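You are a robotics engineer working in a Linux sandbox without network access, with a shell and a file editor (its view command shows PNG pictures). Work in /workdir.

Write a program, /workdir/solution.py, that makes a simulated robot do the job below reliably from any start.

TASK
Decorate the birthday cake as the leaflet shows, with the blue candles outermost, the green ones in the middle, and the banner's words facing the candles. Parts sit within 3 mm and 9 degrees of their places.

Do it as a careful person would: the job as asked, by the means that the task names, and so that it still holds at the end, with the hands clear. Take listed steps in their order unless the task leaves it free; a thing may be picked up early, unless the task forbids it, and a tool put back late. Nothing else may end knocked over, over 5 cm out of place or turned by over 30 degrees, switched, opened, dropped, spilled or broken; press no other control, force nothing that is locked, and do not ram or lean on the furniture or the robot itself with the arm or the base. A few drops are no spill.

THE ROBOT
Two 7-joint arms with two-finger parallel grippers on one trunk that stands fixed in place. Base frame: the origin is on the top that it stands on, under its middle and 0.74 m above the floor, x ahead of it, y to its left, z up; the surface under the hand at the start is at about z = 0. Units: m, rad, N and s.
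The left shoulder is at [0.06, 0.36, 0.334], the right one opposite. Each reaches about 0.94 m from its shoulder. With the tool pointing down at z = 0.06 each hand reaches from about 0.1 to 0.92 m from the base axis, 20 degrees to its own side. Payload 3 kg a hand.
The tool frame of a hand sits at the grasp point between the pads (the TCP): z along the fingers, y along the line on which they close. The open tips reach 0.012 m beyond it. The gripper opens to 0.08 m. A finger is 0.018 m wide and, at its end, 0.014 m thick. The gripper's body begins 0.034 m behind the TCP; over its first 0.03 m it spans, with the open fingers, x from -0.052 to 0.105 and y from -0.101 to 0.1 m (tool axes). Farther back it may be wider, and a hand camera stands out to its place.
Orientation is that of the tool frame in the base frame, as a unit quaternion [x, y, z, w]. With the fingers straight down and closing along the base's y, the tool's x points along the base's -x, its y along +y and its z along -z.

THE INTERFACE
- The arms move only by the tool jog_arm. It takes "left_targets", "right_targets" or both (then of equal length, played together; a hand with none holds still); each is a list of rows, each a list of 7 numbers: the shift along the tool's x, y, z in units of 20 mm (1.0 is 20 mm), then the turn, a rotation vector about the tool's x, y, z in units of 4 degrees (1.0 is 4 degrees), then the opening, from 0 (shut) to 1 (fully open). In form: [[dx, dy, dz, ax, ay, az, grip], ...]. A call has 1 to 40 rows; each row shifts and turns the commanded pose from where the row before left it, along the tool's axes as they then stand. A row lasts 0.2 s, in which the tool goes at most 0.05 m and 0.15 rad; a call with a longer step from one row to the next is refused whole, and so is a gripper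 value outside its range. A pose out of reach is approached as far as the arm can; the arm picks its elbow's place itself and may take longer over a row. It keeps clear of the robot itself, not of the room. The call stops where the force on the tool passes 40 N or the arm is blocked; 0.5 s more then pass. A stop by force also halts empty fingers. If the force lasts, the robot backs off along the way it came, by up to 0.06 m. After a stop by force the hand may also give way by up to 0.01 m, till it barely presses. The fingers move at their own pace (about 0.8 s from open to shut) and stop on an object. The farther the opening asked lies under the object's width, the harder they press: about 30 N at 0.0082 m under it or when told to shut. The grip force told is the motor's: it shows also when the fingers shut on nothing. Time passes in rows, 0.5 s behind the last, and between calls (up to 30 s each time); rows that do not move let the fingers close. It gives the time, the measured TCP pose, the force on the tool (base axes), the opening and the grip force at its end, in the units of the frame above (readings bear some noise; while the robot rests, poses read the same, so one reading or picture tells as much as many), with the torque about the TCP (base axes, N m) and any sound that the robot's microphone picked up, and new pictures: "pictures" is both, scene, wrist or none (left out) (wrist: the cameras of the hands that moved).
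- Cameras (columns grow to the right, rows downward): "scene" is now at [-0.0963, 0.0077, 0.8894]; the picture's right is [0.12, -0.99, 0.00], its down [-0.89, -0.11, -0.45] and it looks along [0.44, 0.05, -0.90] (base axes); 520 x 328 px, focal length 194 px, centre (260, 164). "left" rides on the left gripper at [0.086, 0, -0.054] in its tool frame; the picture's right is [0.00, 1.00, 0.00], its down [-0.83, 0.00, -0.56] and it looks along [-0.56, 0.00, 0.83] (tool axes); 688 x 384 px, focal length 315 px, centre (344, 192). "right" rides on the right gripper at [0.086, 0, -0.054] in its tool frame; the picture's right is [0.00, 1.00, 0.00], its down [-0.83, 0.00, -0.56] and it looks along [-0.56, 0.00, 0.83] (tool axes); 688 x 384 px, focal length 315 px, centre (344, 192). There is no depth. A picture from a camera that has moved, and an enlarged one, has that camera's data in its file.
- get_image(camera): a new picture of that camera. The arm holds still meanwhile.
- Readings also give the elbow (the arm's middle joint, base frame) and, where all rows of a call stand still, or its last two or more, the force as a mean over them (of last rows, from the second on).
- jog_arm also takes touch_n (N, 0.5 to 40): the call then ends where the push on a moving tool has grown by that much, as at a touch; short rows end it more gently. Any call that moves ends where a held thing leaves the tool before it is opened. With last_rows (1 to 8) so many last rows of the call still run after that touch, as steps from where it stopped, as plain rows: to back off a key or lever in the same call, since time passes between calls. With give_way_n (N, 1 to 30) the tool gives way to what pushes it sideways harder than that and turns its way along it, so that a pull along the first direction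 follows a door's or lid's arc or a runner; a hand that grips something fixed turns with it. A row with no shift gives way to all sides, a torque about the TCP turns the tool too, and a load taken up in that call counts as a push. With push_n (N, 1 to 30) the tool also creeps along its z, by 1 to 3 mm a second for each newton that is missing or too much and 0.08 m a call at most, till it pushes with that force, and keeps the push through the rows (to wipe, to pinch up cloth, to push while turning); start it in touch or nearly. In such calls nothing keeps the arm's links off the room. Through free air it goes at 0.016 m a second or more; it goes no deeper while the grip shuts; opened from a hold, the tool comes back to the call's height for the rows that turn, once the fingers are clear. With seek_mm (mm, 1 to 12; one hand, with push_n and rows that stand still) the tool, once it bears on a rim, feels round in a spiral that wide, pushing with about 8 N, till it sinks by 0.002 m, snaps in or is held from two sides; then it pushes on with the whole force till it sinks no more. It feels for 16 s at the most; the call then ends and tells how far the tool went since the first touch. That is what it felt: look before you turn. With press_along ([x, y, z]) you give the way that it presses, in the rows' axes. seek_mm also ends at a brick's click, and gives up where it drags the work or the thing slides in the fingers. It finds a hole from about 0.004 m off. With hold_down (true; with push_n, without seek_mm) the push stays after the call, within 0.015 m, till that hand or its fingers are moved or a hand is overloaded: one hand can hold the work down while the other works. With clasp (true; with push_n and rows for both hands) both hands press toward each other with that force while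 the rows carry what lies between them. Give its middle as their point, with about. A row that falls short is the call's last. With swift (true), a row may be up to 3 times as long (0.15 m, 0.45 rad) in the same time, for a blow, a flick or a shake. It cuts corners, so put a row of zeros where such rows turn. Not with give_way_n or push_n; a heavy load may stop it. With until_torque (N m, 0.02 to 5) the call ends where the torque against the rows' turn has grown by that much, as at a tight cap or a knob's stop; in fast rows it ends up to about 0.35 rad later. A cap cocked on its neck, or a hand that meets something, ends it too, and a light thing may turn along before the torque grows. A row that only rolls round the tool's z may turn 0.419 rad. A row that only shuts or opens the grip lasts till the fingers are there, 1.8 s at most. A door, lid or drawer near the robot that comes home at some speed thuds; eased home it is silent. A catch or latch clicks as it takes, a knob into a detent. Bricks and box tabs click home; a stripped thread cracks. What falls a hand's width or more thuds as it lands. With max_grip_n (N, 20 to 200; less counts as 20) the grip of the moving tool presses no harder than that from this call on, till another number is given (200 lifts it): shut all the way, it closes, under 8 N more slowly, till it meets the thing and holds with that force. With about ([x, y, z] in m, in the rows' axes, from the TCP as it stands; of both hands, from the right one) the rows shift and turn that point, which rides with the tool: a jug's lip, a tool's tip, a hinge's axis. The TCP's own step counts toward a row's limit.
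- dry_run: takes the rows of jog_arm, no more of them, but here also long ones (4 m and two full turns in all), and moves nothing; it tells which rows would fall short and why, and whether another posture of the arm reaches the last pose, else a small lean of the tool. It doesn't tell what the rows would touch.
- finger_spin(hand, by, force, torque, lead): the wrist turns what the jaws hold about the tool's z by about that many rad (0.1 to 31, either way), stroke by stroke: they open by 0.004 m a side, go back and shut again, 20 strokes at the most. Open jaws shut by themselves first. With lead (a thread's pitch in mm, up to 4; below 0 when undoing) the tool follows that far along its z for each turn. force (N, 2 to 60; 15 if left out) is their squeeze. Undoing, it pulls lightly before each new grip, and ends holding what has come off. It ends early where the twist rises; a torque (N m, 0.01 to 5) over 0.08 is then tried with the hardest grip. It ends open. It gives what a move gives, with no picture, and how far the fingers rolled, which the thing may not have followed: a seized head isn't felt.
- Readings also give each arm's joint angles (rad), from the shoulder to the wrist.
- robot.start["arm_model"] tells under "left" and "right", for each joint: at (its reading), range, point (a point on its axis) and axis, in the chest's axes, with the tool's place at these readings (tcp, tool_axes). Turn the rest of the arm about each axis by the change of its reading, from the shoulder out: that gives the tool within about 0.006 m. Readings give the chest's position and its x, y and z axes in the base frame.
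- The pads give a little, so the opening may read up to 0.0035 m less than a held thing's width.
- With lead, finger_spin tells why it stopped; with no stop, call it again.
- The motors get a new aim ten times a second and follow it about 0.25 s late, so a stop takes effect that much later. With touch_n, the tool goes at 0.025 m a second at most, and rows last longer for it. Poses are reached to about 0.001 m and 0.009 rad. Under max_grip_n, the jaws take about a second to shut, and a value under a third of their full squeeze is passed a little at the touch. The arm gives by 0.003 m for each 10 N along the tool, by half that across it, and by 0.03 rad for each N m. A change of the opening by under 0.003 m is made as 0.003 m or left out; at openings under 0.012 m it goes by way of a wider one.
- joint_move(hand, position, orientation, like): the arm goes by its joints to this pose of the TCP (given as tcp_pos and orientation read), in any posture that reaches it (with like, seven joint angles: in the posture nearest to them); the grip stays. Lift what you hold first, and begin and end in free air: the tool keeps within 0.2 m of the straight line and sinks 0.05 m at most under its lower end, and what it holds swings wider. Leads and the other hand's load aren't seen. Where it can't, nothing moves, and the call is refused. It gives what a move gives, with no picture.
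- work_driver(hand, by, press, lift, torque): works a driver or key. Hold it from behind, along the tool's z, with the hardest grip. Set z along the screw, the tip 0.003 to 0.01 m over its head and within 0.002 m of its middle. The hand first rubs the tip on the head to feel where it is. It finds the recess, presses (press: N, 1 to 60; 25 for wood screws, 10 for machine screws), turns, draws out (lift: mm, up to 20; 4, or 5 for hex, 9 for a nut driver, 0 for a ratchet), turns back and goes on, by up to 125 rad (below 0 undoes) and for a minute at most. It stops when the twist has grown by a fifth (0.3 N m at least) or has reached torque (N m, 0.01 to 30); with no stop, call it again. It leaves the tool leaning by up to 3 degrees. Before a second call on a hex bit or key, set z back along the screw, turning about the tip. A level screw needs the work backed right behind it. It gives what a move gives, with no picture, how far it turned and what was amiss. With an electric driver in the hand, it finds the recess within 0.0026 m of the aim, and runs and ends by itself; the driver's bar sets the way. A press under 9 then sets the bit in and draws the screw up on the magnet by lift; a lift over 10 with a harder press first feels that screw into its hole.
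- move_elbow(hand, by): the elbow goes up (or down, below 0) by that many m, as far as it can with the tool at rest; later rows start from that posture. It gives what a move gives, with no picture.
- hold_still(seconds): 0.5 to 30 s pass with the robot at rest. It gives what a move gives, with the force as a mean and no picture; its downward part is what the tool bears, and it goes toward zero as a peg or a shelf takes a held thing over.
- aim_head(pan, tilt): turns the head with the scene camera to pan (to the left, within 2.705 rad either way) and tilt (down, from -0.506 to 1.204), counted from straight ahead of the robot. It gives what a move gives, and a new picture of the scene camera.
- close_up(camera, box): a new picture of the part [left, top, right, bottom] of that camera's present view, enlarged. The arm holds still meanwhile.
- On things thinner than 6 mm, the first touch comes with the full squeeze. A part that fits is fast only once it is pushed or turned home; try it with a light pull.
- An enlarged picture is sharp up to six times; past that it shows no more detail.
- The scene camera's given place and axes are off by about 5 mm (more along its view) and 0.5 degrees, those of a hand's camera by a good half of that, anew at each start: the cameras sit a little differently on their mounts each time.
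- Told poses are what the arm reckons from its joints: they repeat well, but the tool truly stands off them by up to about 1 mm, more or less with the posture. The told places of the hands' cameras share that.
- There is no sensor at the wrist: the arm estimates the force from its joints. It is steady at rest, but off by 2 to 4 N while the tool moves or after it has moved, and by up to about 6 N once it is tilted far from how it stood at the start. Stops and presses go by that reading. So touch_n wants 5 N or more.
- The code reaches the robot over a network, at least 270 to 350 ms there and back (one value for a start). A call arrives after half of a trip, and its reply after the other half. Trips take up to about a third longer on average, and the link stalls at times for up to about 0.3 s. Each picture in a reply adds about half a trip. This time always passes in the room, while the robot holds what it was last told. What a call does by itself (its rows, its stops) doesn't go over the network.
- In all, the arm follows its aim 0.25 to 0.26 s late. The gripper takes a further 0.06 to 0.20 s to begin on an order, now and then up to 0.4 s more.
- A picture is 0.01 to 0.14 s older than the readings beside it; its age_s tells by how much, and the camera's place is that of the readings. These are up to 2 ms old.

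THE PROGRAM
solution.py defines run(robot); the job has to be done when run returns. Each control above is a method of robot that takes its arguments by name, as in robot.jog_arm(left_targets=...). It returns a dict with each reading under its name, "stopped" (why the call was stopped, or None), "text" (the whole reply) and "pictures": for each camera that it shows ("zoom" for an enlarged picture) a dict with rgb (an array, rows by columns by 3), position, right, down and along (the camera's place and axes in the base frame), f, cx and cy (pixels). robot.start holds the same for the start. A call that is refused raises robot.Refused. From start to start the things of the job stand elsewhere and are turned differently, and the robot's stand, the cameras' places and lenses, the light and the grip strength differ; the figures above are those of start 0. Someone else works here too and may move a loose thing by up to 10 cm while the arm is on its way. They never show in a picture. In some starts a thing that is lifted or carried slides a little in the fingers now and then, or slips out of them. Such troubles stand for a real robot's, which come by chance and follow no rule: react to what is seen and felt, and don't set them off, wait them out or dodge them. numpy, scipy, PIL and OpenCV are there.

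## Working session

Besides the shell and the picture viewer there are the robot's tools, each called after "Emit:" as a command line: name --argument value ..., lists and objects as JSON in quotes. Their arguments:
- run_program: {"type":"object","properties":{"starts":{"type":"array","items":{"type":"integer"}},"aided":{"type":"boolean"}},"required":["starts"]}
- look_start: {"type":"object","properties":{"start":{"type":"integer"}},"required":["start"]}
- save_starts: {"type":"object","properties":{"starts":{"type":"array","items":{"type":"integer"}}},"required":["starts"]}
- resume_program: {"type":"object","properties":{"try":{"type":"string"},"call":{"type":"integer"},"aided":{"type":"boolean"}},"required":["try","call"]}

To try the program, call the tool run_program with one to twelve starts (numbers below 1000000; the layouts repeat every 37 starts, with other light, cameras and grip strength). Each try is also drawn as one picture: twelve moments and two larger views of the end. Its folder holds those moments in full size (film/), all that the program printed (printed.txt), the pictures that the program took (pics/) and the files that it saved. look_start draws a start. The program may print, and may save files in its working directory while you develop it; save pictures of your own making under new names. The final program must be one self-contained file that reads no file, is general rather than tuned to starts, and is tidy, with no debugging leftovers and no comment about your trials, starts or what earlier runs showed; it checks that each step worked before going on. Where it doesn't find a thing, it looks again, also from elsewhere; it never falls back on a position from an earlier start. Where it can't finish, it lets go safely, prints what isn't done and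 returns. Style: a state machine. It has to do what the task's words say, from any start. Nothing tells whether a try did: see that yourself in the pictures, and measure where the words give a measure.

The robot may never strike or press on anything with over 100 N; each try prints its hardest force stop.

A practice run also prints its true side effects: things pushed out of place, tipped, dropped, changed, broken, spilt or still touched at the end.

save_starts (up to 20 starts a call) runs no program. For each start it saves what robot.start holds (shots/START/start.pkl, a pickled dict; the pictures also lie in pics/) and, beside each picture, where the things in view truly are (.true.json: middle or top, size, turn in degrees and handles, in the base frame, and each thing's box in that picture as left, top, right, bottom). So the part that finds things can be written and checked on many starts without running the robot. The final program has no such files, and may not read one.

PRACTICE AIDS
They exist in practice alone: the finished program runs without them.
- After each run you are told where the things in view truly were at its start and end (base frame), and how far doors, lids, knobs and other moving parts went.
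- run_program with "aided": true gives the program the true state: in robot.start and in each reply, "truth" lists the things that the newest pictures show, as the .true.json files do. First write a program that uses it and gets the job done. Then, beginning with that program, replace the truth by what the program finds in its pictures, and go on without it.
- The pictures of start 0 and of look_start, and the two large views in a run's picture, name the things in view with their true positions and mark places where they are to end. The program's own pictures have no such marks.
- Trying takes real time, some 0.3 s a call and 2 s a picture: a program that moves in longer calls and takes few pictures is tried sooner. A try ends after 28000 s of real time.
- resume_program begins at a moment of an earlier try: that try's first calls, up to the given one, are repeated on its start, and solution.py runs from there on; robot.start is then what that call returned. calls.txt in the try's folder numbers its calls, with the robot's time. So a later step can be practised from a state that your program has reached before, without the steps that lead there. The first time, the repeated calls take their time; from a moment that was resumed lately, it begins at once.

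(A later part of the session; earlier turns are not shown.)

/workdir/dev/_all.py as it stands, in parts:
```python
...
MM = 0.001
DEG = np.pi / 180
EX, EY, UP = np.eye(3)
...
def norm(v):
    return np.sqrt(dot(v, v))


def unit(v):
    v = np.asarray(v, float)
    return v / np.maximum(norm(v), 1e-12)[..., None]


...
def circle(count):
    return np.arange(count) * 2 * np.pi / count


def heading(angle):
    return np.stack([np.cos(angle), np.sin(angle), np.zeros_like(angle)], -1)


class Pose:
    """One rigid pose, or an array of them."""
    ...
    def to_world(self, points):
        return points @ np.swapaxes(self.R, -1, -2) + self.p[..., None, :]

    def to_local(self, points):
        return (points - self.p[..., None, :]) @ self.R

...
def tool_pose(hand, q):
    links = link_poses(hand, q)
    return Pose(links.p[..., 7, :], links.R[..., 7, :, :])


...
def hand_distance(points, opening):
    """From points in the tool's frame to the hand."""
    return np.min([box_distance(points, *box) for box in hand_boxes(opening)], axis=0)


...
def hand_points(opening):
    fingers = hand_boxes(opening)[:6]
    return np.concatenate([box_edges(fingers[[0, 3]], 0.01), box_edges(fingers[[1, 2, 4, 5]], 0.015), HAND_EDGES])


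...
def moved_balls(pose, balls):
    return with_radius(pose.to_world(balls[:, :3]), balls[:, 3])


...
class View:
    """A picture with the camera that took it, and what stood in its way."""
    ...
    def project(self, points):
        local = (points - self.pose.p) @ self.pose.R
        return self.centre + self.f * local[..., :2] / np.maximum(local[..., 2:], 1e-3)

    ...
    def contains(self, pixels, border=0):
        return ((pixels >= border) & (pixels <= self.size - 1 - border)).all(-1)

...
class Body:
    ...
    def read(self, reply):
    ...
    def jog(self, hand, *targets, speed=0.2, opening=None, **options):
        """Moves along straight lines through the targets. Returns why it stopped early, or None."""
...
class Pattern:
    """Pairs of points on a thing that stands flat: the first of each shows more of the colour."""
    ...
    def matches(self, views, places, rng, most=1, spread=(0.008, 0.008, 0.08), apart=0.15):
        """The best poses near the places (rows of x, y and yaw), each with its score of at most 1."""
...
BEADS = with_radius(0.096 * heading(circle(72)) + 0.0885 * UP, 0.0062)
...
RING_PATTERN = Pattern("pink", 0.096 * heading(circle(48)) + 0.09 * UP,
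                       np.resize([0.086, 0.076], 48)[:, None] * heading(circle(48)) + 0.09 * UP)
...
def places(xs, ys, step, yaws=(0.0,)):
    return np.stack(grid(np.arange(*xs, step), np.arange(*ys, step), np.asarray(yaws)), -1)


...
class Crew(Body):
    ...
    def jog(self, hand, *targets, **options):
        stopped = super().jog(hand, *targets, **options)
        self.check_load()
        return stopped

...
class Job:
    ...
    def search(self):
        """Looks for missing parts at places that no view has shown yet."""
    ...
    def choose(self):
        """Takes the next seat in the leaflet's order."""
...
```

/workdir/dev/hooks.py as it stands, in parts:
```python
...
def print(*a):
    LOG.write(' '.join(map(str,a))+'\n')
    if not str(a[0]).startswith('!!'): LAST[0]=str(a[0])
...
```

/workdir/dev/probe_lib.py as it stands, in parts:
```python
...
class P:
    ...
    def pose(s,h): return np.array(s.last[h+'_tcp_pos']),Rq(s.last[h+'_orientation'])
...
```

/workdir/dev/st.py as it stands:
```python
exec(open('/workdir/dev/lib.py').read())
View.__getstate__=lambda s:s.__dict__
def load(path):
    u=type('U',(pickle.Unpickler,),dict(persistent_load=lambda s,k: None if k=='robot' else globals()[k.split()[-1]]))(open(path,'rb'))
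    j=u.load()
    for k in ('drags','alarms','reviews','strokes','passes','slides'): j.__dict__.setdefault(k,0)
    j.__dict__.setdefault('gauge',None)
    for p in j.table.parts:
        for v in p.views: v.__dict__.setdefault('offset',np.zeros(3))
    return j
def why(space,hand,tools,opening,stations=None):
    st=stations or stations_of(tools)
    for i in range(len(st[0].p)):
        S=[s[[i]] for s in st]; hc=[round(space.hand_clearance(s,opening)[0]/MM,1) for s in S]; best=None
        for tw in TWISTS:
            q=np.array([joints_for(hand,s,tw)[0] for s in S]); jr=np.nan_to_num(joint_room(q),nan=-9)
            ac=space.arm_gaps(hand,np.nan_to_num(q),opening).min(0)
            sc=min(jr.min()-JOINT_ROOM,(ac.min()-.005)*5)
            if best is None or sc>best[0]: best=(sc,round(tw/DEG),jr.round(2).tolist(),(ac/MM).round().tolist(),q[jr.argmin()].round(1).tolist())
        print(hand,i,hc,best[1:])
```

Emit:
run_program --starts '[41,49,78,86,115,123]' --aided true

```text
start 41: the program ran to its end; ended at 357 s after 113 calls; force stops 1, the hardest at 40 N; side effects: ck cake broken; picture: runs/019_start41/film.png
truly, at the start (base frame, m): birthday cake middle [0.261, -0.261, 0.047], turned 0.0 degrees; sugar rose middle [0.489, -0.146, 0.021], turned 14.0 degrees; sugar rose middle [0.406, -0.099, 0.02], turned -21.0 degrees; sugar rose middle [0.501, -0.237, 0.021], turned 34.0 degrees; candle holder middle [0.333, -0.08, 0.012], turned -7.0 degrees; candle holder middle [0.399, -0.365, 0.008], turned -136.0 degrees; candle holder middle [0.312, 0.217, 0.012], turned 170.0 degrees; candle holder middle [0.514, 0.117, 0.013], turned 97.0 degrees; blue candle middle [0.26, -0.539, 0.043], turned -96.0 degrees; green candle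 middle [0.267, -0.479, 0.043], turned -96.0 degrees; yellow candle middle [0.254, -0.599, 0.043], turned -96.0 degrees; striped banner post middle [0.356, -0.473, 0.081], turned -96.0 degrees; striped banner post middle [0.339, -0.623, 0.081], turned -96.0 degrees; birthday banner middle [0.306, -0.544, 0.038], turned -96.0 degrees; gold star middle [0.353, -0.521, 0.048], turned -96.0 degrees; gold star middle [0.347, -0.577, 0.048], turned -96.0 degrees
truly, at the end (base frame, m): birthday cake middle [0.262, -0.261, 0.047], turned 0.0 degrees; sugar rose middle [0.489, -0.146, 0.021], turned 14.0 degrees; sugar rose middle [0.479, -0.104, 0.02], turned -92.0 degrees; sugar rose middle [0.501, -0.237, 0.021], turned 34.0 degrees; candle holder middle [0.333, -0.08, 0.012], turned -7.0 degrees; candle holder middle [0.214, -0.047, 0.013], turned 64.0 degrees; candle holder middle [0.399, -0.365, 0.008], turned -136.0 degrees; candle holder middle [0.312, 0.217, 0.012], turned 170.0 degrees; candle holder middle [0.514, 0.117, 0.013], turned 97.0 degrees; candle holder middle [0.09, 0.021, 0.013], turned 109.0 degrees; blue candle middle [0.26, -0.539, 0.043], turned -96.0 degrees; yellow candle middle [0.222, -0.475, 0.043], turned -96.0 degrees; green candle middle [0.209, -0.594, 0.043], turned -96.0 degrees; green candle middle [0.267, -0.479, 0.043], turned -96.0 degrees; yellow candle middle [0.254, -0.599, 0.043], turned -96.0 degrees; blue candle middle [0.215, -0.534, 0.043], turned -96.0 degrees
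Traceback (most recent call last):
  File "solution.py", line 2746, in run
    if name in DEV.get('before',{}): DEV['before'][name](job)
                                     ~~~~~~~~~~~~~~~~~~~^^^^^
  File "solution.py", line 2758, in _stop
    def _stop(job): raise SystemError('stop')
                    ^^^^^^^^^^^^^^^^^^^^^^^^^
SystemError: stop

done 0 t=316 real=845 cpu=271 []

start 49: the program ran to its end; ended at 207 s after 75 calls; force stops 0; side effects: ck cake broken; picture: runs/019_start49/film.png
truly, at the start (base frame, m): birthday cake middle [0.258, -0.209, 0.047], turned 7.0 degrees; sugar rose middle [0.416, 0.196, 0.02], turned 134.0 degrees; sugar rose middle [0.504, 0.049, 0.021], turned -3.0 degrees; sugar rose middle [0.121, 0.211, 0.021], turned 30.0 degrees; candle holder middle [0.401, -0.133, 0.013], turned -64.0 degrees; candle holder middle [0.452, -0.204, 0.008], turned -55.0 degrees; candle holder middle [0.501, -0.194, 0.008], turned -31.0 degrees; blue candle middle [0.266, -0.512, 0.043], turned -96.0 degrees; green candle middle [0.273, -0.452, 0.043], turned -96.0 degrees; yellow candle middle [0.259, -0.571, 0.043], turned -96.0 degrees; striped banner post middle [0.362, -0.445, 0.081], turned -96.0 degrees; striped banner post middle [0.345, -0.595, 0.081], turned -96.0 degrees; birthday banner middle [0.312, -0.517, 0.038], turned -96.0 degrees; gold star middle [0.359, -0.494, 0.048], turned -96.0 degrees; gold star middle [0.352, -0.549, 0.048], turned -96.0 degrees; cake leaflet middle [0.644, -0.273, 0.133], turned -90.0 degrees
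truly, at the end (base frame, m): birthday cake middle [0.259, -0.209, 0.046], turned 6.0 degrees; sugar rose middle [0.416, 0.196, 0.02], turned 134.0 degrees; sugar rose middle [0.504, 0.049, 0.021], turned -3.0 degrees; sugar rose middle [0.121, 0.211, 0.021], turned 30.0 degrees; candle holder middle [0.162, 0.018, 0.013], turned 65.0 degrees; candle holder middle [0.425, -0.102, 0.008], turned 8.0 degrees; candle holder middle [0.452, -0.204, 0.008], turned -55.0 degrees; candle holder middle [0.501, -0.194, 0.008], turned -31.0 degrees; candle holder middle [0.128, 0.109, 0.008], turned -105.0 degrees; candle holder middle [0.188, 0.055, 0.013], turned 142.0 degrees; blue candle middle [0.266, -0.512, 0.043], turned -96.0 degrees; yellow candle middle [0.228, -0.447, 0.043], turned -96.0 degrees; green candle middle [0.215, -0.566, 0.043], turned -96.0 degrees; green candle middle [0.273, -0.452, 0.043], turned -96.0 degrees; yellow candle middle [0.259, -0.571, 0.043], turned -96.0 degrees; blue candle middle [0.221, -0.507, 0.043], turned -96.0 degrees
done 0 t=207 real=503 cpu=122 ['63:the cake is not to be seen', '68:the holes in the cake are not to be made out', '73:the holes in the cake are not to be made out']

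start 78: the program ran to its end; ended at 309 s after 104 calls; force stops 0; side effects: ck cake broken; picture: runs/019_start78/film.png
truly, at the start (base frame, m): birthday cake middle [0.261, -0.261, 0.047], turned 0.0 degrees; sugar rose middle [0.489, -0.146, 0.021], turned 14.0 degrees; sugar rose middle [0.406, -0.099, 0.02], turned -21.0 degrees; sugar rose middle [0.501, -0.237, 0.021], turned 34.0 degrees; candle holder middle [0.333, -0.08, 0.012], turned -7.0 degrees; candle holder middle [0.399, -0.365, 0.008], turned -136.0 degrees; candle holder middle [0.514, 0.117, 0.013], turned 97.0 degrees; striped banner post middle [0.356, -0.473, 0.081], turned -96.0 degrees; striped banner post middle [0.339, -0.623, 0.081], turned -96.0 degrees; birthday banner middle [0.306, -0.544, 0.038], turned -96.0 degrees; gold star middle [0.353, -0.521, 0.048], turned -96.0 degrees; gold star middle [0.347, -0.577, 0.048], turned -96.0 degrees; cake leaflet middle [0.625, -0.265, 0.133], turned -88.0 degrees; rose stand middle [0.357, 0.055, 0.015], turned -90.0 degrees; candle stand middle [0.28, -0.541, 0.026], turned -96.0 degrees; candy cane middle [0.467, 0.311, 0.044], turned -90.0 degrees
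truly, at the end (base frame, m): birthday cake middle [0.268, -0.259, 0.046], turned -1.0 degrees; sugar rose middle [0.489, -0.146, 0.021], turned 14.0 degrees; sugar rose middle [0.439, -0.066, 0.02], turned 21.0 degrees; sugar rose middle [0.501, -0.237, 0.021], turned 34.0 degrees; candle holder middle [0.333, -0.08, 0.012], turned -7.0 degrees; candle holder middle [0.214, -0.047, 0.013], turned 64.0 degrees; candle holder middle [0.399, -0.365, 0.008], turned -136.0 degrees; candle holder middle [0.312, 0.217, 0.012], turned 170.0 degrees; candle holder middle [0.514, 0.117, 0.013], turned 97.0 degrees; blue candle middle [0.26, -0.539, 0.043], turned -96.0 degrees; yellow candle middle [0.222, -0.475, 0.043], turned -96.0 degrees; green candle middle [0.209, -0.594, 0.043], turned -96.0 degrees; green candle middle [0.267, -0.479, 0.043], turned -96.0 degrees; yellow candle middle [0.254, -0.599, 0.043], turned -96.0 degrees; blue candle middle [0.215, -0.534, 0.043], turned -96.0 degrees; striped banner post middle [0.356, -0.473, 0.081], turned -96.0 degrees
done 0 t=309 real=747 cpu=219 ['97:the holes in the cake are not to be made out', '102:the holes in the cake are not to be made out']

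start 86: the program ran to its end; ended at 106 s after 47 calls; force stops 0; side effects: ck cake broken; picture: runs/019_start86/film.png
truly, at the start (base frame, m): birthday cake middle [0.258, -0.209, 0.047], turned 7.0 degrees; sugar rose middle [0.416, 0.196, 0.02], turned 134.0 degrees; sugar rose middle [0.504, 0.049, 0.021], turned -3.0 degrees; sugar rose middle [0.121, 0.211, 0.021], turned 30.0 degrees; candle holder middle [0.452, -0.204, 0.008], turned -55.0 degrees; candle holder middle [0.501, -0.194, 0.008], turned -31.0 degrees; candle holder middle [0.128, 0.109, 0.008], turned -105.0 degrees; striped banner post middle [0.362, -0.445, 0.081], turned -96.0 degrees; striped banner post middle [0.345, -0.595, 0.081], turned -96.0 degrees; birthday banner middle [0.312, -0.517, 0.038], turned -96.0 degrees; cake leaflet middle [0.644, -0.273, 0.133], turned -90.0 degrees; candle stand middle [0.286, -0.514, 0.026], turned -96.0 degrees; rose stand middle [0.357, 0.055, 0.015], turned -90.0 degrees
truly, at the end (base frame, m): birthday cake middle [0.26, -0.209, 0.046], turned 7.0 degrees; sugar rose middle [0.416, 0.196, 0.02], turned 134.0 degrees; sugar rose middle [0.504, 0.049, 0.021], turned -3.0 degrees; sugar rose middle [0.121, 0.211, 0.021], turned 30.0 degrees; candle holder middle [0.162, 0.018, 0.013], turned 65.0 degrees; candle holder middle [0.401, -0.133, 0.013], turned -64.0 degrees; candle holder middle [0.452, -0.204, 0.008], turned -55.0 degrees; candle holder middle [0.501, -0.194, 0.008], turned -31.0 degrees; candle holder middle [0.128, 0.109, 0.008], turned -105.0 degrees; candle holder middle [0.188, 0.055, 0.013], turned 142.0 degrees; blue candle middle [0.266, -0.512, 0.043], turned -96.0 degrees; yellow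 candle middle [0.228, -0.447, 0.043], turned -96.0 degrees; green candle middle [0.215, -0.566, 0.043], turned -96.0 degrees; green candle middle [0.273, -0.452, 0.043], turned -96.0 degrees; yellow candle middle [0.259, -0.571, 0.043], turned -96.0 degrees; blue candle middle [0.221, -0.507, 0.043], turned -96.0 degrees
done 0 t=105 real=245 cpu=59 ['35:the cake is not to be seen', '39:the cake is not to be seen', '43:the cake is not to be seen', '47:the cake is not to be seen']

start 115: the program ran to its end; ended at 229 s after 78 calls; force stops 0; side effects: ck cake broken; picture: runs/019_start115/film.png
truly, at the start (base frame, m): birthday cake middle [0.261, -0.261, 0.047], turned 0.0 degrees; sugar rose middle [0.489, -0.146, 0.021], turned 14.0 degrees; sugar rose middle [0.406, -0.099, 0.02], turned -21.0 degrees; sugar rose middle [0.501, -0.237, 0.021], turned 34.0 degrees; candle holder middle [0.399, -0.365, 0.008], turned -136.0 degrees; candle holder middle [0.312, 0.217, 0.012], turned 170.0 degrees; striped banner post middle [0.356, -0.473, 0.081], turned -96.0 degrees; striped banner post middle [0.339, -0.623, 0.081], turned -96.0 degrees; birthday banner middle [0.306, -0.544, 0.038], turned -96.0 degrees; gold star middle [0.353, -0.521, 0.048], turned -96.0 degrees; gold star middle [0.347, -0.577, 0.048], turned -96.0 degrees; cake leaflet middle [0.625, -0.265, 0.133], turned -88.0 degrees; candle stand middle [0.28, -0.541, 0.026], turned -96.0 degrees; rose stand middle [0.357, 0.055, 0.015], turned -90.0 degrees
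truly, at the end (base frame, m): birthday cake middle [0.266, -0.26, 0.046], turned -1.0 degrees; sugar rose middle [0.499, -0.135, 0.02], turned 8.0 degrees; sugar rose middle [0.464, -0.072, 0.02], turned 39.0 degrees; sugar rose middle [0.501, -0.237, 0.021], turned 34.0 degrees; candle holder middle [0.333, -0.08, 0.012], turned -7.0 degrees; candle holder middle [0.214, -0.047, 0.013], turned 64.0 degrees; candle holder middle [0.399, -0.365, 0.008], turned -136.0 degrees; candle holder middle [0.312, 0.217, 0.012], turned 170.0 degrees; candle holder middle [0.514, 0.117, 0.013], turned 97.0 degrees; candle holder middle [0.09, 0.021, 0.013], turned 109.0 degrees; blue candle middle [0.26, -0.539, 0.043], turned -96.0 degrees; yellow candle middle [0.222, -0.475, 0.043], turned -96.0 degrees; green candle middle [0.209, -0.594, 0.043], turned -96.0 degrees; green candle middle [0.267, -0.479, 0.043], turned -96.0 degrees; yellow candle middle [0.254, -0.599, 0.043], turned -96.0 degrees; blue candle middle [0.215, -0.534, 0.043], turned -96.0 degrees
done 0 t=229 real=561 cpu=164 ['68:the cake is not to be seen', '72:the cake is not to be seen', '76:the cake is not to be seen']

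start 123: the program ran to its end; ended at 115 s after 51 calls; force stops 0; side effects: ck cake broken; picture: runs/019_start123/film.png
truly, at the start (base frame, m): birthday cake middle [0.258, -0.209, 0.047], turned 7.0 degrees; sugar rose middle [0.416, 0.196, 0.02], turned 134.0 degrees; sugar rose middle [0.504, 0.049, 0.021], turned -3.0 degrees; sugar rose middle [0.121, 0.211, 0.021], turned 30.0 degrees; candle holder middle [0.401, -0.133, 0.013], turned -64.0 degrees; candle holder middle [0.452, -0.204, 0.008], turned -55.0 degrees; candle holder middle [0.501, -0.194, 0.008], turned -31.0 degrees; candle holder middle [0.128, 0.109, 0.008], turned -105.0 degrees; blue candle middle [0.266, -0.512, 0.043], turned -96.0 degrees; green candle middle [0.273, -0.452, 0.043], turned -96.0 degrees; yellow candle middle [0.259, -0.571, 0.043], turned -96.0 degrees; striped banner post middle [0.362, -0.445, 0.081], turned -96.0 degrees; striped banner post middle [0.345, -0.595, 0.081], turned -96.0 degrees; birthday banner middle [0.312, -0.517, 0.038], turned -96.0 degrees; gold star middle [0.359, -0.494, 0.048], turned -96.0 degrees; gold star middle [0.352, -0.549, 0.048], turned -96.0 degrees
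truly, at the end (base frame, m): birthday cake middle [0.258, -0.209, 0.047], turned 7.0 degrees; sugar rose middle [0.416, 0.196, 0.02], turned 134.0 degrees; sugar rose middle [0.504, 0.049, 0.021], turned -3.0 degrees; sugar rose middle [0.121, 0.211, 0.021], turned 30.0 degrees; candle holder middle [0.162, 0.018, 0.013], turned 65.0 degrees; candle holder middle [0.401, -0.133, 0.013], turned -64.0 degrees; candle holder middle [0.452, -0.204, 0.008], turned -55.0 degrees; candle holder middle [0.501, -0.194, 0.008], turned -31.0 degrees; candle holder middle [0.128, 0.109, 0.008], turned -105.0 degrees; candle holder middle [0.188, 0.055, 0.013], turned 142.0 degrees; blue candle middle [0.266, -0.512, 0.043], turned -96.0 degrees; yellow candle middle [0.228, -0.447, 0.043], turned -96.0 degrees; green candle middle [0.215, -0.566, 0.043], turned -96.0 degrees; green candle middle [0.273, -0.452, 0.043], turned -96.0 degrees; yellow candle middle [0.259, -0.571, 0.043], turned -96.0 degrees; blue candle middle [0.221, -0.507, 0.043], turned -96.0 degrees
done 0 t=114 real=274 cpu=64 ['36:the holes in the cake are not to be made out', '41:the holes in the cake are not to be made out', '46:the holes in the cake are not to be made out', '51:the holes in the cake are not to be made out']
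```

```bash
cd /workdir; for s in 41 49 86 123; do echo "== $s"; grep -A14 PRESS runs/019_start$s/log.txt | head -17 | cut -c1-170; done; grep -c . src/h_plan.py
```

```text
== 41
PRESS 0.004
    [30] jog left n=1 d=[0. 0. 0.] g=80.0 open=80.0 F=[1.9 0.2 0.2] 
    [31] move left [ 317.5 -161.6  119.4] dq=0.01 open=80.0 
    [32] jog left n=6 d=[-65.7  -4.3  64.8] g=80.0 open=80.0 F=[ 2.  -2.   4.4] 
    [33] jog left n=6 d=[-7.9 -0.4  8.6] g=80.0 open=80.0 F=[ 3.2 -1.7  3.1] stopped in row 3 (left hand): the force on the tool changed by as much as was asked; the comm
    [34] jog left n=2 d=[-2.8 -0.2  2.8] g=80.0 open=80.0 F=[ 3.3 -1.5  8.4] 
    [35] jog left n=20 d=[-39.1 -74.6 -43.9] g=80.0 open=80.0 F=[ 2.7 -2.4  0.6] stopped in row 20 (left hand): the force on the tool passed its limit at 40 N (the readin
    [36] jog left n=9 d=[ 71.2   4.5 -70.1] g=80.0 open=80.0 F=[ 1.7 -1.   1. ] 
== survey call=36 t=108 real=285 cpu=82 pics=22 seat=None
    [37] move right [ 354.6 -379.3  477.4] dq=0.02 open=80.0 
    [39] move left [399.5   0.7 428.1] dq=0.09 open=80.0 
  fit#19 fit_cake hole q=0.85 sup=[0.85] seen=[189] strain=1.1 d=[0. 0. 0.] rot=0.0 at=[ 259.9 -266.6   86. ] tilt=0.0
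    [42] move left [408.7 331.8 516.2] dq=0.01 open=80.0 
  fit#20 refit_board board q=0.94 sup=[0.92, 0.97, 0.0] seen=[765, 553, 0] strain=3.0 d=[-2.  -2.8 -0.2] rot=0.7 at=[ 282.5 -537.8   11.8] tilt=0.0
  fit#21 other_board board q=0.94 sup=[0.93, 0.95, 0.94] seen=[442, 750, 767] strain=4.2 d=[0. 0. 0.] rot=0.0 at=[358.5  57.9  15.4] tilt=0.0
--
PRESS 0.004
== 49
PRESS 0.004
    [28] jog left n=1 d=[0. 0. 0.] g=80.0 open=80.1 F=[-1.1  1.4  1.4] 
    [29] move left [ 352.3 -133.4  123.6] dq=0.02 open=80.1 
    [30] jog left n=6 d=[-61.2 -11.   68.3] g=80.0 open=79.9 F=[-0.4  0.3  5. ] 
    [31] jog left n=7 d=[-8.8 -1.6  8.4] g=80.0 open=79.9 F=[0.  0.9 1.8] stopped in row 3 (left hand): the force on the tool changed by as much as was asked; the command
    [32] jog left n=2 d=[-2.7 -0.5  2.9] g=80.0 open=79.9 F=[-1.  -0.2  7.4] 
    [33] jog left n=15 d=[-49.3 -16.1 -47.1] g=80.0 open=80.1 F=[-1.8  0.8 -2.9] 
    [34] jog left n=9 d=[ 66.6  11.7 -73.7] g=80.0 open=80.1 F=[ 0.4  2.  -0.3] 
== survey call=34 t=99 real=254 cpu=63 pics=19 seat=None
    [35] move right [ 353.6 -387.2  486.8] dq=0.01 open=80.1 
    [37] move left [389.3  10.2 482.3] dq=0.08 open=80.1 
  fit#16 fit_cake hole q=0.57 sup=[0.57] seen=[190] strain=1.1 d=[0. 0. 0.] rot=0.0 at=[ 261.2 -220.9   86. ] tilt=0.0
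    [40] move left [376.8 318.3 490. ] dq=0.01 open=80.1 
  fit#17 refit_board board q=0.93 sup=[0.92, 0.95, 0.0] seen=[761, 432, 0] strain=1.8 d=[-1.4 -1.6  0.6] rot=0.1 at=[ 284.9 -513.9   12.6] tilt=0.0
  fit#18 other_board board q=0.92 sup=[0.87, 0.94, 0.94] seen=[563, 740, 753] strain=2.5 d=[0. 0. 0.] rot=0.0 at=[356.4  55.7  14.5] tilt=0.0
--
PRESS 0.004
== 86
PRESS 0.005
    [25] jog right n=1 d=[0. 0. 0.] g=80.0 open=80.0 F=[-0.2  0.9 -2. ] 
    [26] move right [ 349.6 -273.4  120.9] dq=0.03 open=80.0 
    [27] jog right n=6 d=[-63.7   7.   66.5] g=80.0 open=79.8 F=[-1.7  1.8 10.5] 
    [28] jog right n=7 d=[-8.1  0.5  9.2] g=80.0 open=80.0 F=[0.3 1.4 5.7] stopped in row 3 (right hand): the force on the tool changed by as much as was asked; the comma
    [29] jog right n=2 d=[-3.4  0.3  3.6] g=80.0 open=80.0 F=[-0.3  2.4 17.7] 
    MOVED [30] birthday cake [ 258. -209.   47.] 7.0 -> [ 260. -209.   46.] 7.0
    [30] jog right n=14 d=[-45.1  28.9 -45. ] g=80.0 open=80.0 F=[-2.6  4.2  1.3] 
    [31] jog right n=9 d=[ 68.5  -6.2 -72.6] g=80.0 open=80.0 F=[-1.1  1.8 -0.1] 
== survey call=31 t=88 real=209 cpu=55 pics=17 seat=None
    [32] move right [ 414.3 -381.6  413.5] dq=0.00 open=80.0 
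    [34] move left [388.3  25.6 465.8] dq=0.02 open=80.0 
the cake is not to be seen
!! TROUBLE
== recover call=35 t=93 real=220 cpu=56 pics=19 seat=None
== 123
PRESS 0.004
    [25] jog right n=1 d=[0. 0. 0.] g=80.0 open=80.1 F=[ 0.  -0.5 -1. ] 
    [26] move right [ 351.4 -136.7  123. ] dq=0.01 open=80.1 
    [27] jog right n=6 d=[-63.9 -11.3  65.1] g=80.0 open=79.8 F=[-0.2  1.3  7.1] 
    [28] jog right n=7 d=[-8.1 -0.7  9.4] g=80.0 open=80.1 F=[1.2 0.7 5.2] stopped in row 3 (right hand): the force on the tool changed by as much as was asked; the comma
    [29] jog right n=2 d=[-2.8 -0.4  2.8] g=80.0 open=79.6 F=[ 0.7  1.1 11.7] 
    [30] jog right n=14 d=[-46.5 -19.3 -48.7] g=80.0 open=80.1 F=[0.8 0.4 0.9] 
    [31] jog right n=9 d=[ 69.6  11.  -70.9] g=80.0 open=80.1 F=[ 1.9 -0.1 -1.1] 
== survey call=31 t=90 real=221 cpu=57 pics=17 seat=None
    [32] move right [ 443.1 -349.7  496.9] dq=0.01 open=80.1 
    [34] move left [388.3  25.6 465.8] dq=0.02 open=80.1 
  fit#14 fit_cake hole q=0.49 sup=[0.49] seen=[191] strain=2.8 d=[0. 0. 0.] rot=0.0 at=[ 262.3 -220.8   86. ] tilt=0.0
the holes in the cake are not to be made out
!! TROUBLE
== recover call=36 t=96 real=236 cpu=59 pics=20 seat=None
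191
```

View /workdir/runs/019_start86/film.png

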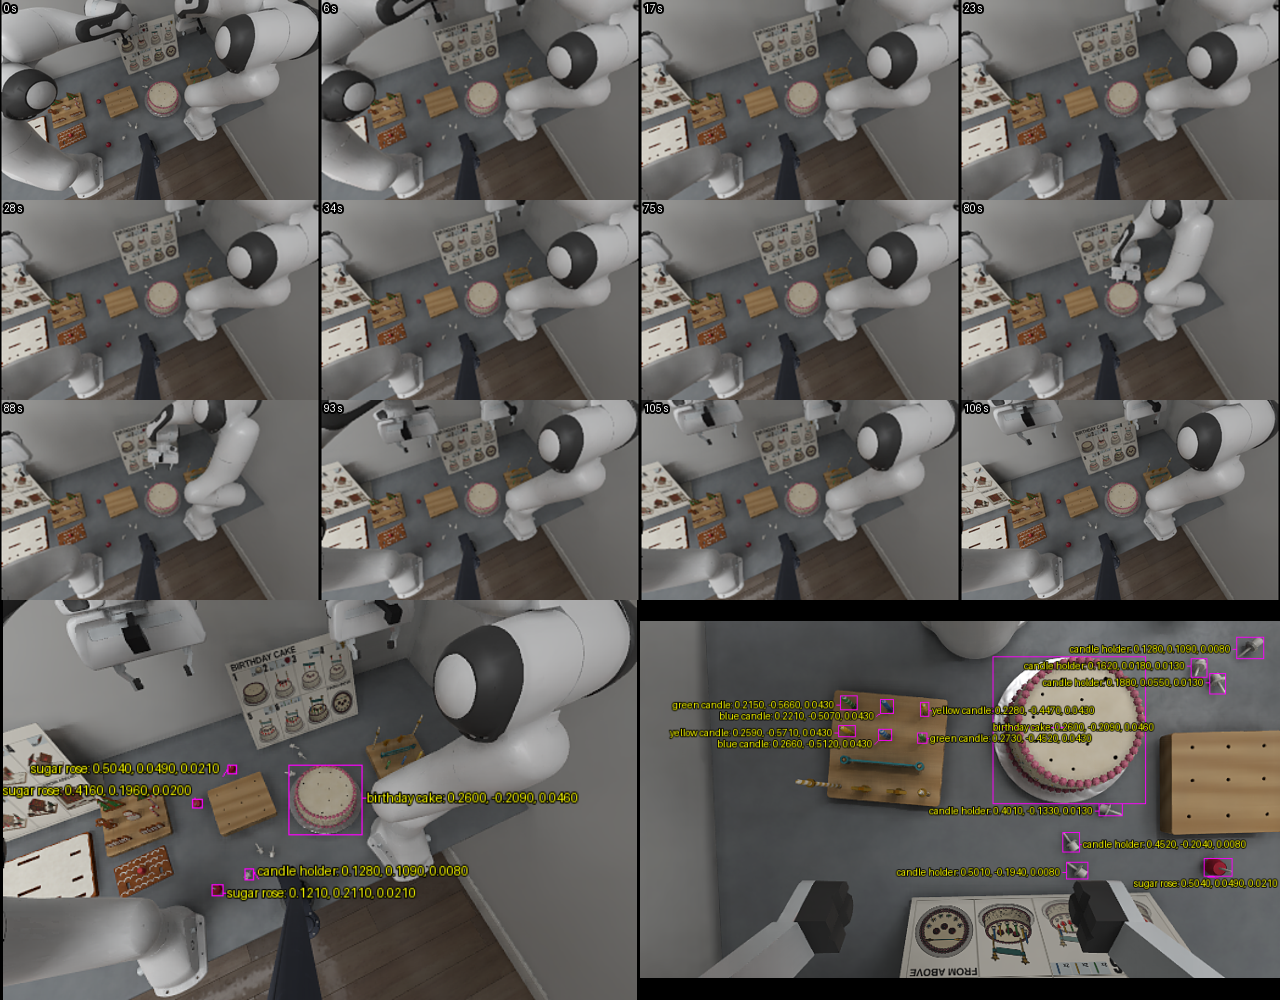

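```bash
cd /workdir; ls runs/019_start86/pics | tr '\n' ' '; ls runs/019_start86/film; python - <<'E'
import cv2,glob,numpy as np
f=sorted(glob.glob('/workdir/runs/019_start86/pics/*.png'))
sel=[x for x in f if 'left' in x or 'right' in x]
print(sel)
ims=[cv2.resize(cv2.imread(x),(516,288)) for x in sel[2:4]+sel[5:9]]
fl=sorted(glob.glob('/workdir/runs/019_start86/film/*'))
a=cv2.imread(fl[7]); print(a.shape)
h,w=a.shape[:2]
crop=cv2.resize(a[int(.1*h):int(.7*h),int(.3*w):int(.75*w)],(516,432),interpolation=cv2.INTER_CUBIC)
top=np.vstack([np.hstack(ims[:3]),np.hstack(ims[3:6])])
cv2.imwrite('/workdir/v/a.png',top)
E
```

```text
000_left.json 000_left.png 000_right.json 000_right.png 000_scene.json 000_scene.png 006_zoom.json 006_zoom.png 007_zoom.json 007_zoom.png 008_right.json 008_right.png 011_zoom.json 011_zoom.png 012_zoom.json 012_zoom.png 014_left.json 014_left.png 015_zoom.json 015_zoom.png 018_left.json 018_left.png 019_zoom.json 019_zoom.png 020_zoom.json 020_zoom.png 022_zoom.json 022_zoom.png 023_zoom.json 023_zoom.png 025_zoom.json 025_zoom.png 026_zoom.json 026_zoom.png 028_zoom.json 028_zoom.png 029_zoom.json 029_zoom.png 031_zoom.json 031_zoom.png 043_right.json 043_right.png 046_left.json 046_left.png 048_right.json 048_right.png 050_left.json 050_left.png 053_right.json 053_right.png 055_left.json 055_left.png 057_right.json 057_right.png 060_left.json 060_left.png 00_0s.png
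01_6s.png
02_17s.png
03_23s.png
04_28s.png
05_34s.png
06_75s.png
07_80s.png
08_88s.png
09_93s.png
10_105s.png
11_106s.png
['/workdir/runs/019_start86/pics/000_left.png', '/workdir/runs/019_start86/pics/000_right.png', '/workdir/runs/019_start86/pics/008_right.png', '/workdir/runs/019_start86/pics/014_left.png', '/workdir/runs/019_start86/pics/018_left.png', '/workdir/runs/019_start86/pics/043_right.png', '/workdir/runs/019_start86/pics/046_left.png', '/workdir/runs/019_start86/pics/048_right.png', '/workdir/runs/019_start86/pics/050_left.png', '/workdir/runs/019_start86/pics/053_right.png', '/workdir/runs/019_start86/pics/055_left.png', '/workdir/runs/019_start86/pics/057_right.png', '/workdir/runs/019_start86/pics/060_left.png']
(400, 640, 3)
```

View /workdir/v/a.png

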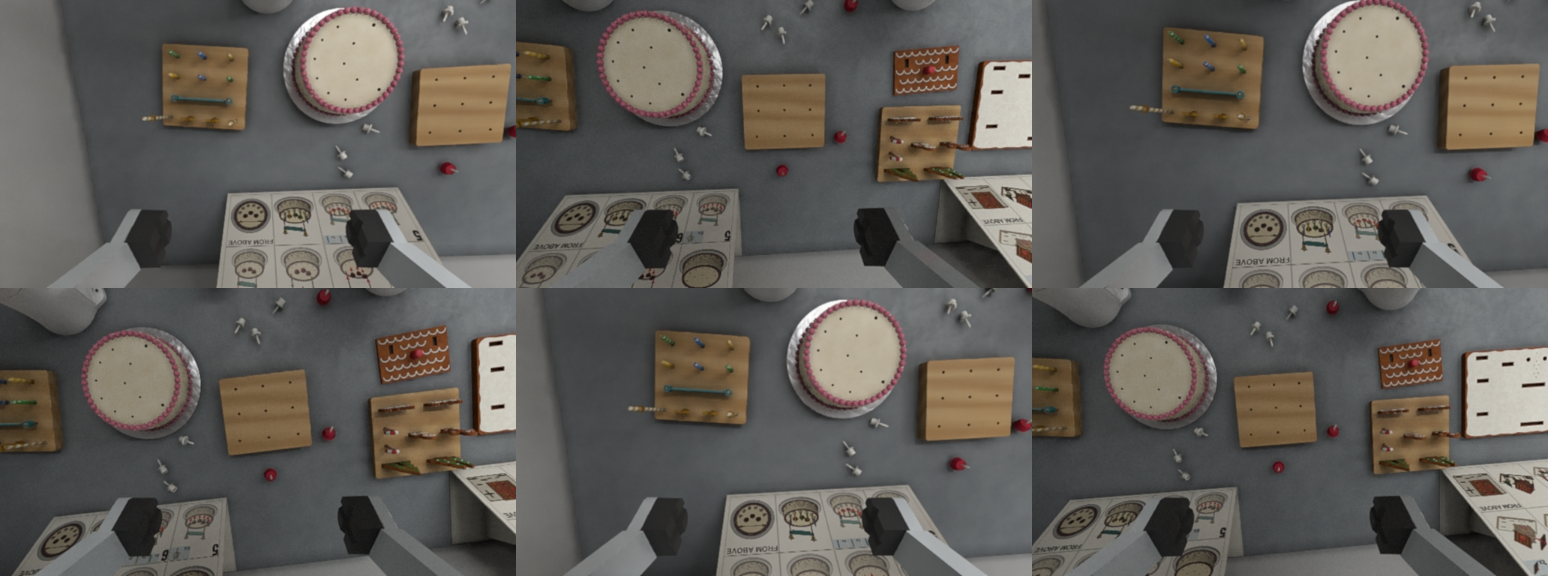

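```bash
cd /workdir; cat > dev/t_c1.py <<'E'
exec(open('/workdir/dev/st.py').read())
def pic(run,n):
    d=json.load(open(f'runs/{run}/pics/{n}.json')); rgb=cv2.imread(f'runs/{run}/pics/{n}.png')[:,:,::-1]
    return d,rgb
d,_=pic('019_start86','008_right'); print(d)
def view(run,n):
    d,rgb=pic(run,n); v=View(Pose(d['position'],np.stack([d['right'],d['down'],d['along']],-1)),d['f'],np.array([d['cx'],d['cy']])-.5,rgb); v.cast=np.median(v.chroma,axis=(0,1)); return v
rng=np.random.default_rng(0)
for a,b in (('008_right','014_left'),('043_right','046_left'),('048_right','050_left')):
    vs=[view('019_start86',n) for n in (a,b)]
    for dz in (.01,0,-.01,-.02):
        P=Pattern('pink',RING_PATTERN.on+dz*UP,RING_PATTERN.off+dz*UP)
        print(a,dz,[(m[0].p[:2].round(4).tolist(),round(float(m[1]),2)) for m in (P.matches(x,places((.2,.3),(-.3,-.1),.005),rng,spread=(.004,.004,0))[0] for x in (vs,vs[:1],vs[1:]))])
E
python dev/t_c1.py
```

```text
{'position': [0.326, -0.3819, 0.5644], 'right': [0.0546, 0.9983, -0.0215], 'down': [0.9845, -0.0502, 0.1679], 'along': [0.1666, -0.0304, -0.9856], 'f': 314.8, 'cx': 344.0, 'cy': 192.0, 'age_s': 0.081}
008_right 0.01 [([0.2591, -0.2104], 0.33), ([0.2676, -0.2128], 0.33), ([0.2587, -0.2109], 0.53)]
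008_right 0 [([0.2579, -0.2099], 0.73), ([0.2581, -0.2093], 0.97), ([0.2589, -0.2153], 1.0)]
008_right -0.01 [([0.2549, -0.2047], 0.6), ([0.2562, -0.205], 1.0), ([0.2572, -0.2204], 1.0)]
008_right -0.02 [([0.2579, -0.2202], 0.53), ([0.2532, -0.203], 1.0), ([0.255, -0.2232], 1.0)]
043_right 0.01 [([0.2681, -0.1896], 0.21), ([0.2673, -0.2333], 0.3), ([0.2684, -0.1896], 0.33)]
043_right 0 [([0.2666, -0.2064], 0.21), ([0.2705, -0.2247], 0.32), ([0.2587, -0.1957], 0.33)]
043_right -0.01 [([0.2602, -0.2106], 0.57), ([0.2546, -0.2199], 0.38), ([0.2603, -0.2107], 0.81)]
043_right -0.02 [([0.2585, -0.2153], 0.7), ([0.2602, -0.208], 0.96), ([0.2586, -0.2168], 1.0)]
048_right 0.01 [([0.2721, -0.1837], 0.17), ([0.2667, -0.2301], 0.28), ([0.2707, -0.1835], 0.33)]
048_right 0 [([0.2695, -0.2107], 0.2), ([0.2679, -0.2244], 0.35), ([0.2668, -0.1861], 0.35)]
048_right -0.01 [([0.2606, -0.2106], 0.56), ([0.2563, -0.2159], 0.34), ([0.2606, -0.2108], 0.78)]
048_right -0.02 [([0.259, -0.2098], 0.7), ([0.2588, -0.2084], 1.0), ([0.2592, -0.2164], 1.0)]
```

```bash
cd /workdir; cat > dev/t_c2.py <<'E'
exec(open('/workdir/dev/st.py').read())
import re
for run,c in (('41',(261,-261)),('49',(258,-209)),('78',(261,-261)),('86',(258,-209)),('115',(261,-261)),('123',(258,-209))):
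    log=open(f'runs/019_start{run}/log.txt').read(); n=int(re.search(r'\[(\d+)\] jog \w+ .*changed by as much',log)[1])
    for l in open(f'runs/019_start{run}/q.txt'):
        k=int(l.split()[0])
        if n-1<=k<=n+1:
            h=l.split()[2]; qs=[np.array(eval(x)) for x in re.findall(r'\[[^\]]*\]',l)[:2]]; q=qs[h=='right']; T=tool_pose(h,q)
            P=T.to_world(hand_points(.08)); i=P[:,2].argmin(); r=norm(P[:,:2]-np.array(c)*MM)
            b=moved_balls(Pose((*np.array(c)*MM,0)),BEADS); d=hand_distance(T.to_local(b[:,:3]),.08)-b[:,3]
            F=re.search(rf'\[{k}\] jog.*F=(\[[^\]]*\])',log)[1]
            print(run,k,h,'tip z %.1f r %.1f'%(P[i,2]/MM,r[i]/MM),'top beads gap %.1f'%(d.min()/MM),(T.to_local(b[:,:3])[d.argmin()]/MM).round(),F)
E
python dev/t_c2.py; for s in 37 47 52; do grep -B1 -A1 MOVED runs/018_start$s/log.txt | cut -c1-200 | head -24; echo; done
```

```text
41 32 left tip z 12.9 r 119.8 top beads gap 13.9 [ 57. -16. -29.] [ 2.  -2.   4.4]
41 33 left tip z 12.9 r 120.4 top beads gap 14.0 [ 57. -15. -29.] [ 3.2 -1.7  3.1]
41 34 left tip z 12.5 r 120.7 top beads gap 13.4 [ 58. -15. -30.] [ 3.3 -1.5  8.4]
49 30 left tip z 13.7 r 119.0 top beads gap 15.9 [ 56. -20. -28.] [-0.4  0.3  5. ]
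49 31 left tip z 12.7 r 119.2 top beads gap 15.3 [ 57. -21. -29.] [0.  0.9 1.8]
49 32 left tip z 12.7 r 118.7 top beads gap 14.9 [ 57. -21. -29.] [-1.  -0.2  7.4]
78 32 left tip z 14.9 r 119.4 top beads gap 15.5 [ 54. -12. -30.] [-0.7  1.4  6.8]
78 33 left tip z 13.3 r 120.1 top beads gap 14.1 [ 56. -12. -30.] [1.8 0.  4.2]
78 34 left tip z 13.8 r 120.7 top beads gap 14.2 [ 56. -11. -30.] [-0.8  2.4 12.6]
86 27 right tip z 13.7 r 118.2 top beads gap 14.6 [ 53.  14. -31.] [-1.7  1.8 10.5]
86 28 right tip z 13.3 r 118.9 top beads gap 14.0 [ 54.  14. -32.] [0.3 1.4 5.7]
86 29 right tip z 11.7 r 119.8 top beads gap 12.2 [ 56.  14. -32.] [-0.3  2.4 17.7]
115 32 left tip z 13.7 r 119.0 top beads gap 13.0 [ 56. -18. -32.] [-0.4  0.9  5.3]
115 33 left tip z 12.7 r 119.2 top beads gap 12.3 [ 57. -19. -32.] [-0.4  0.9  4.1]
115 34 left tip z 12.0 r 118.8 top beads gap 11.2 [ 57. -11. -33.] [-3.1  3.9 12.1]
123 27 right tip z 13.7 r 120.5 top beads gap 17.3 [ 57. -17. -26.] [-0.2  1.3  7.1]
123 28 right tip z 13.2 r 121.2 top beads gap 17.0 [ 58. -17. -26.] [1.2 0.7 5.2]
123 29 right tip z 12.6 r 121.3 top beads gap 16.1 [ 58. -17. -26.] [ 0.7  1.1 11.7]
    [354] move right [325.  138.7 149.6] dq=0.01 open=23.6 
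    MOVED [355] birthday cake [351.  41.  47.] -91.0 -> [361.  45.  47.] -96.0
    [355] move right [435.  147.9 428.7] dq=0.02 open=23.6 

    REFUSED joint_move it found no way there; nothing moved [0.223, 0.953, 1.27, 1.552, -1.048, 1.242, -3.363] from {'left': [0.363, 0.567, 0.417, 1.625, 0.014, 1.204, -3.156], 'right': [0.033, 0.496,
    MOVED [409] birthday cake [ 389. -209.   47.] -87.0 -> [ 362. -236.   47.] -85.0
    [409] move left [ 431.9 -178.4  187. ] dq=0.01 open=23.7 
--
    REFUSED joint_move it found no way there; nothing moved [0.275, 0.807, 0.948, 1.579, -0.65, 1.228, -3.29] from {'left': [0.293, 0.759, 0.841, 1.588, -0.518, 1.223, -3.266], 'right': [0.031, 0.494,
    MOVED [410] birthday cake [ 362. -236.   47.] -85.0 -> [ 348. -249.   47.] -84.0
    [410] move left [ 364.  -261.7  287.5] dq=0.02 open=24.2 

  reach right w=14 lean=68 cost=2.6 at=[365.5 -45.5 106.9] z=[0.79, -0.49, -0.37]
    MOVED [493] birthday cake [ 386. -118.   47.] 179.0 -> [ 402. -124.   47.] -173.0
    [493] move left [553.4 271.6 324.9] dq=0.01 open=16.0 
```

```bash
cd /workdir; cat > dev/t_c3.py <<'E'
exec(open('/workdir/dev/st.py').read())
out=[]
for run,c in (('018_start39',None),('018_start44',None)):
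    t=load(sorted(glob.glob(f'runs/{run}/states/*choose.pkl'))[1]).table; c=t.cake.pose.p; L=[]
    for f in glob.glob(f'runs/{run}/pics/*_left.json')+glob.glob(f'runs/{run}/pics/*_right.json'):
        d=json.load(open(f)); v=View(Pose(d['position'],np.stack([d['right'],d['down'],d['along']],-1)),d['f'],np.array([d['cx'],d['cy']])-.5)
        w=unit((v.pose.p-c)*(1,1,0)); p=c+.125*w+.006*UP; s=unit(p-v.pose.p)
        if v.contains(v.project(p[None]),30)[0] and (p-v.pose.p)@v.pose.z>0 and norm(p-v.pose.p)<.33: L.append((-s[2],f,v,p))
    L.sort(key=lambda x:x[0])
    for e,f,v,p in L[:2]:
        im=cv2.imread(f.replace('.json','.png')); u=v.project(p[None])[0]; K=4
        M=np.array([[K,0,380-K*u[0]],[0,K,220-K*u[1]]],float); big=cv2.warpAffine(im,M,(760,400),flags=cv2.INTER_CUBIC); big=np.uint8(np.clip(big*1.4,0,255))
        for r,z,col in ((.125,0,(0,255,0)),(.125,.012,(0,0,255)),(.106,.018,(255,0,0))):
            for q in v.project(c+r*heading(circle(90))+z*UP): cv2.circle(big,tuple(np.int32(np.clip(M@[*q,1],-999,9999))),2,col,-1)
        out.append(big); print(f,round(np.arcsin(e)/DEG))
cv2.imwrite('v/a.png',np.vstack([np.hstack(out[:2]),np.hstack(out[2:4])]))
E
python dev/t_c3.py
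```

```text
runs/018_start39/pics/737_left.json 35
runs/018_start39/pics/719_right.json 39
runs/018_start44/pics/615_right.json 36
runs/018_start44/pics/606_right.json 41
```

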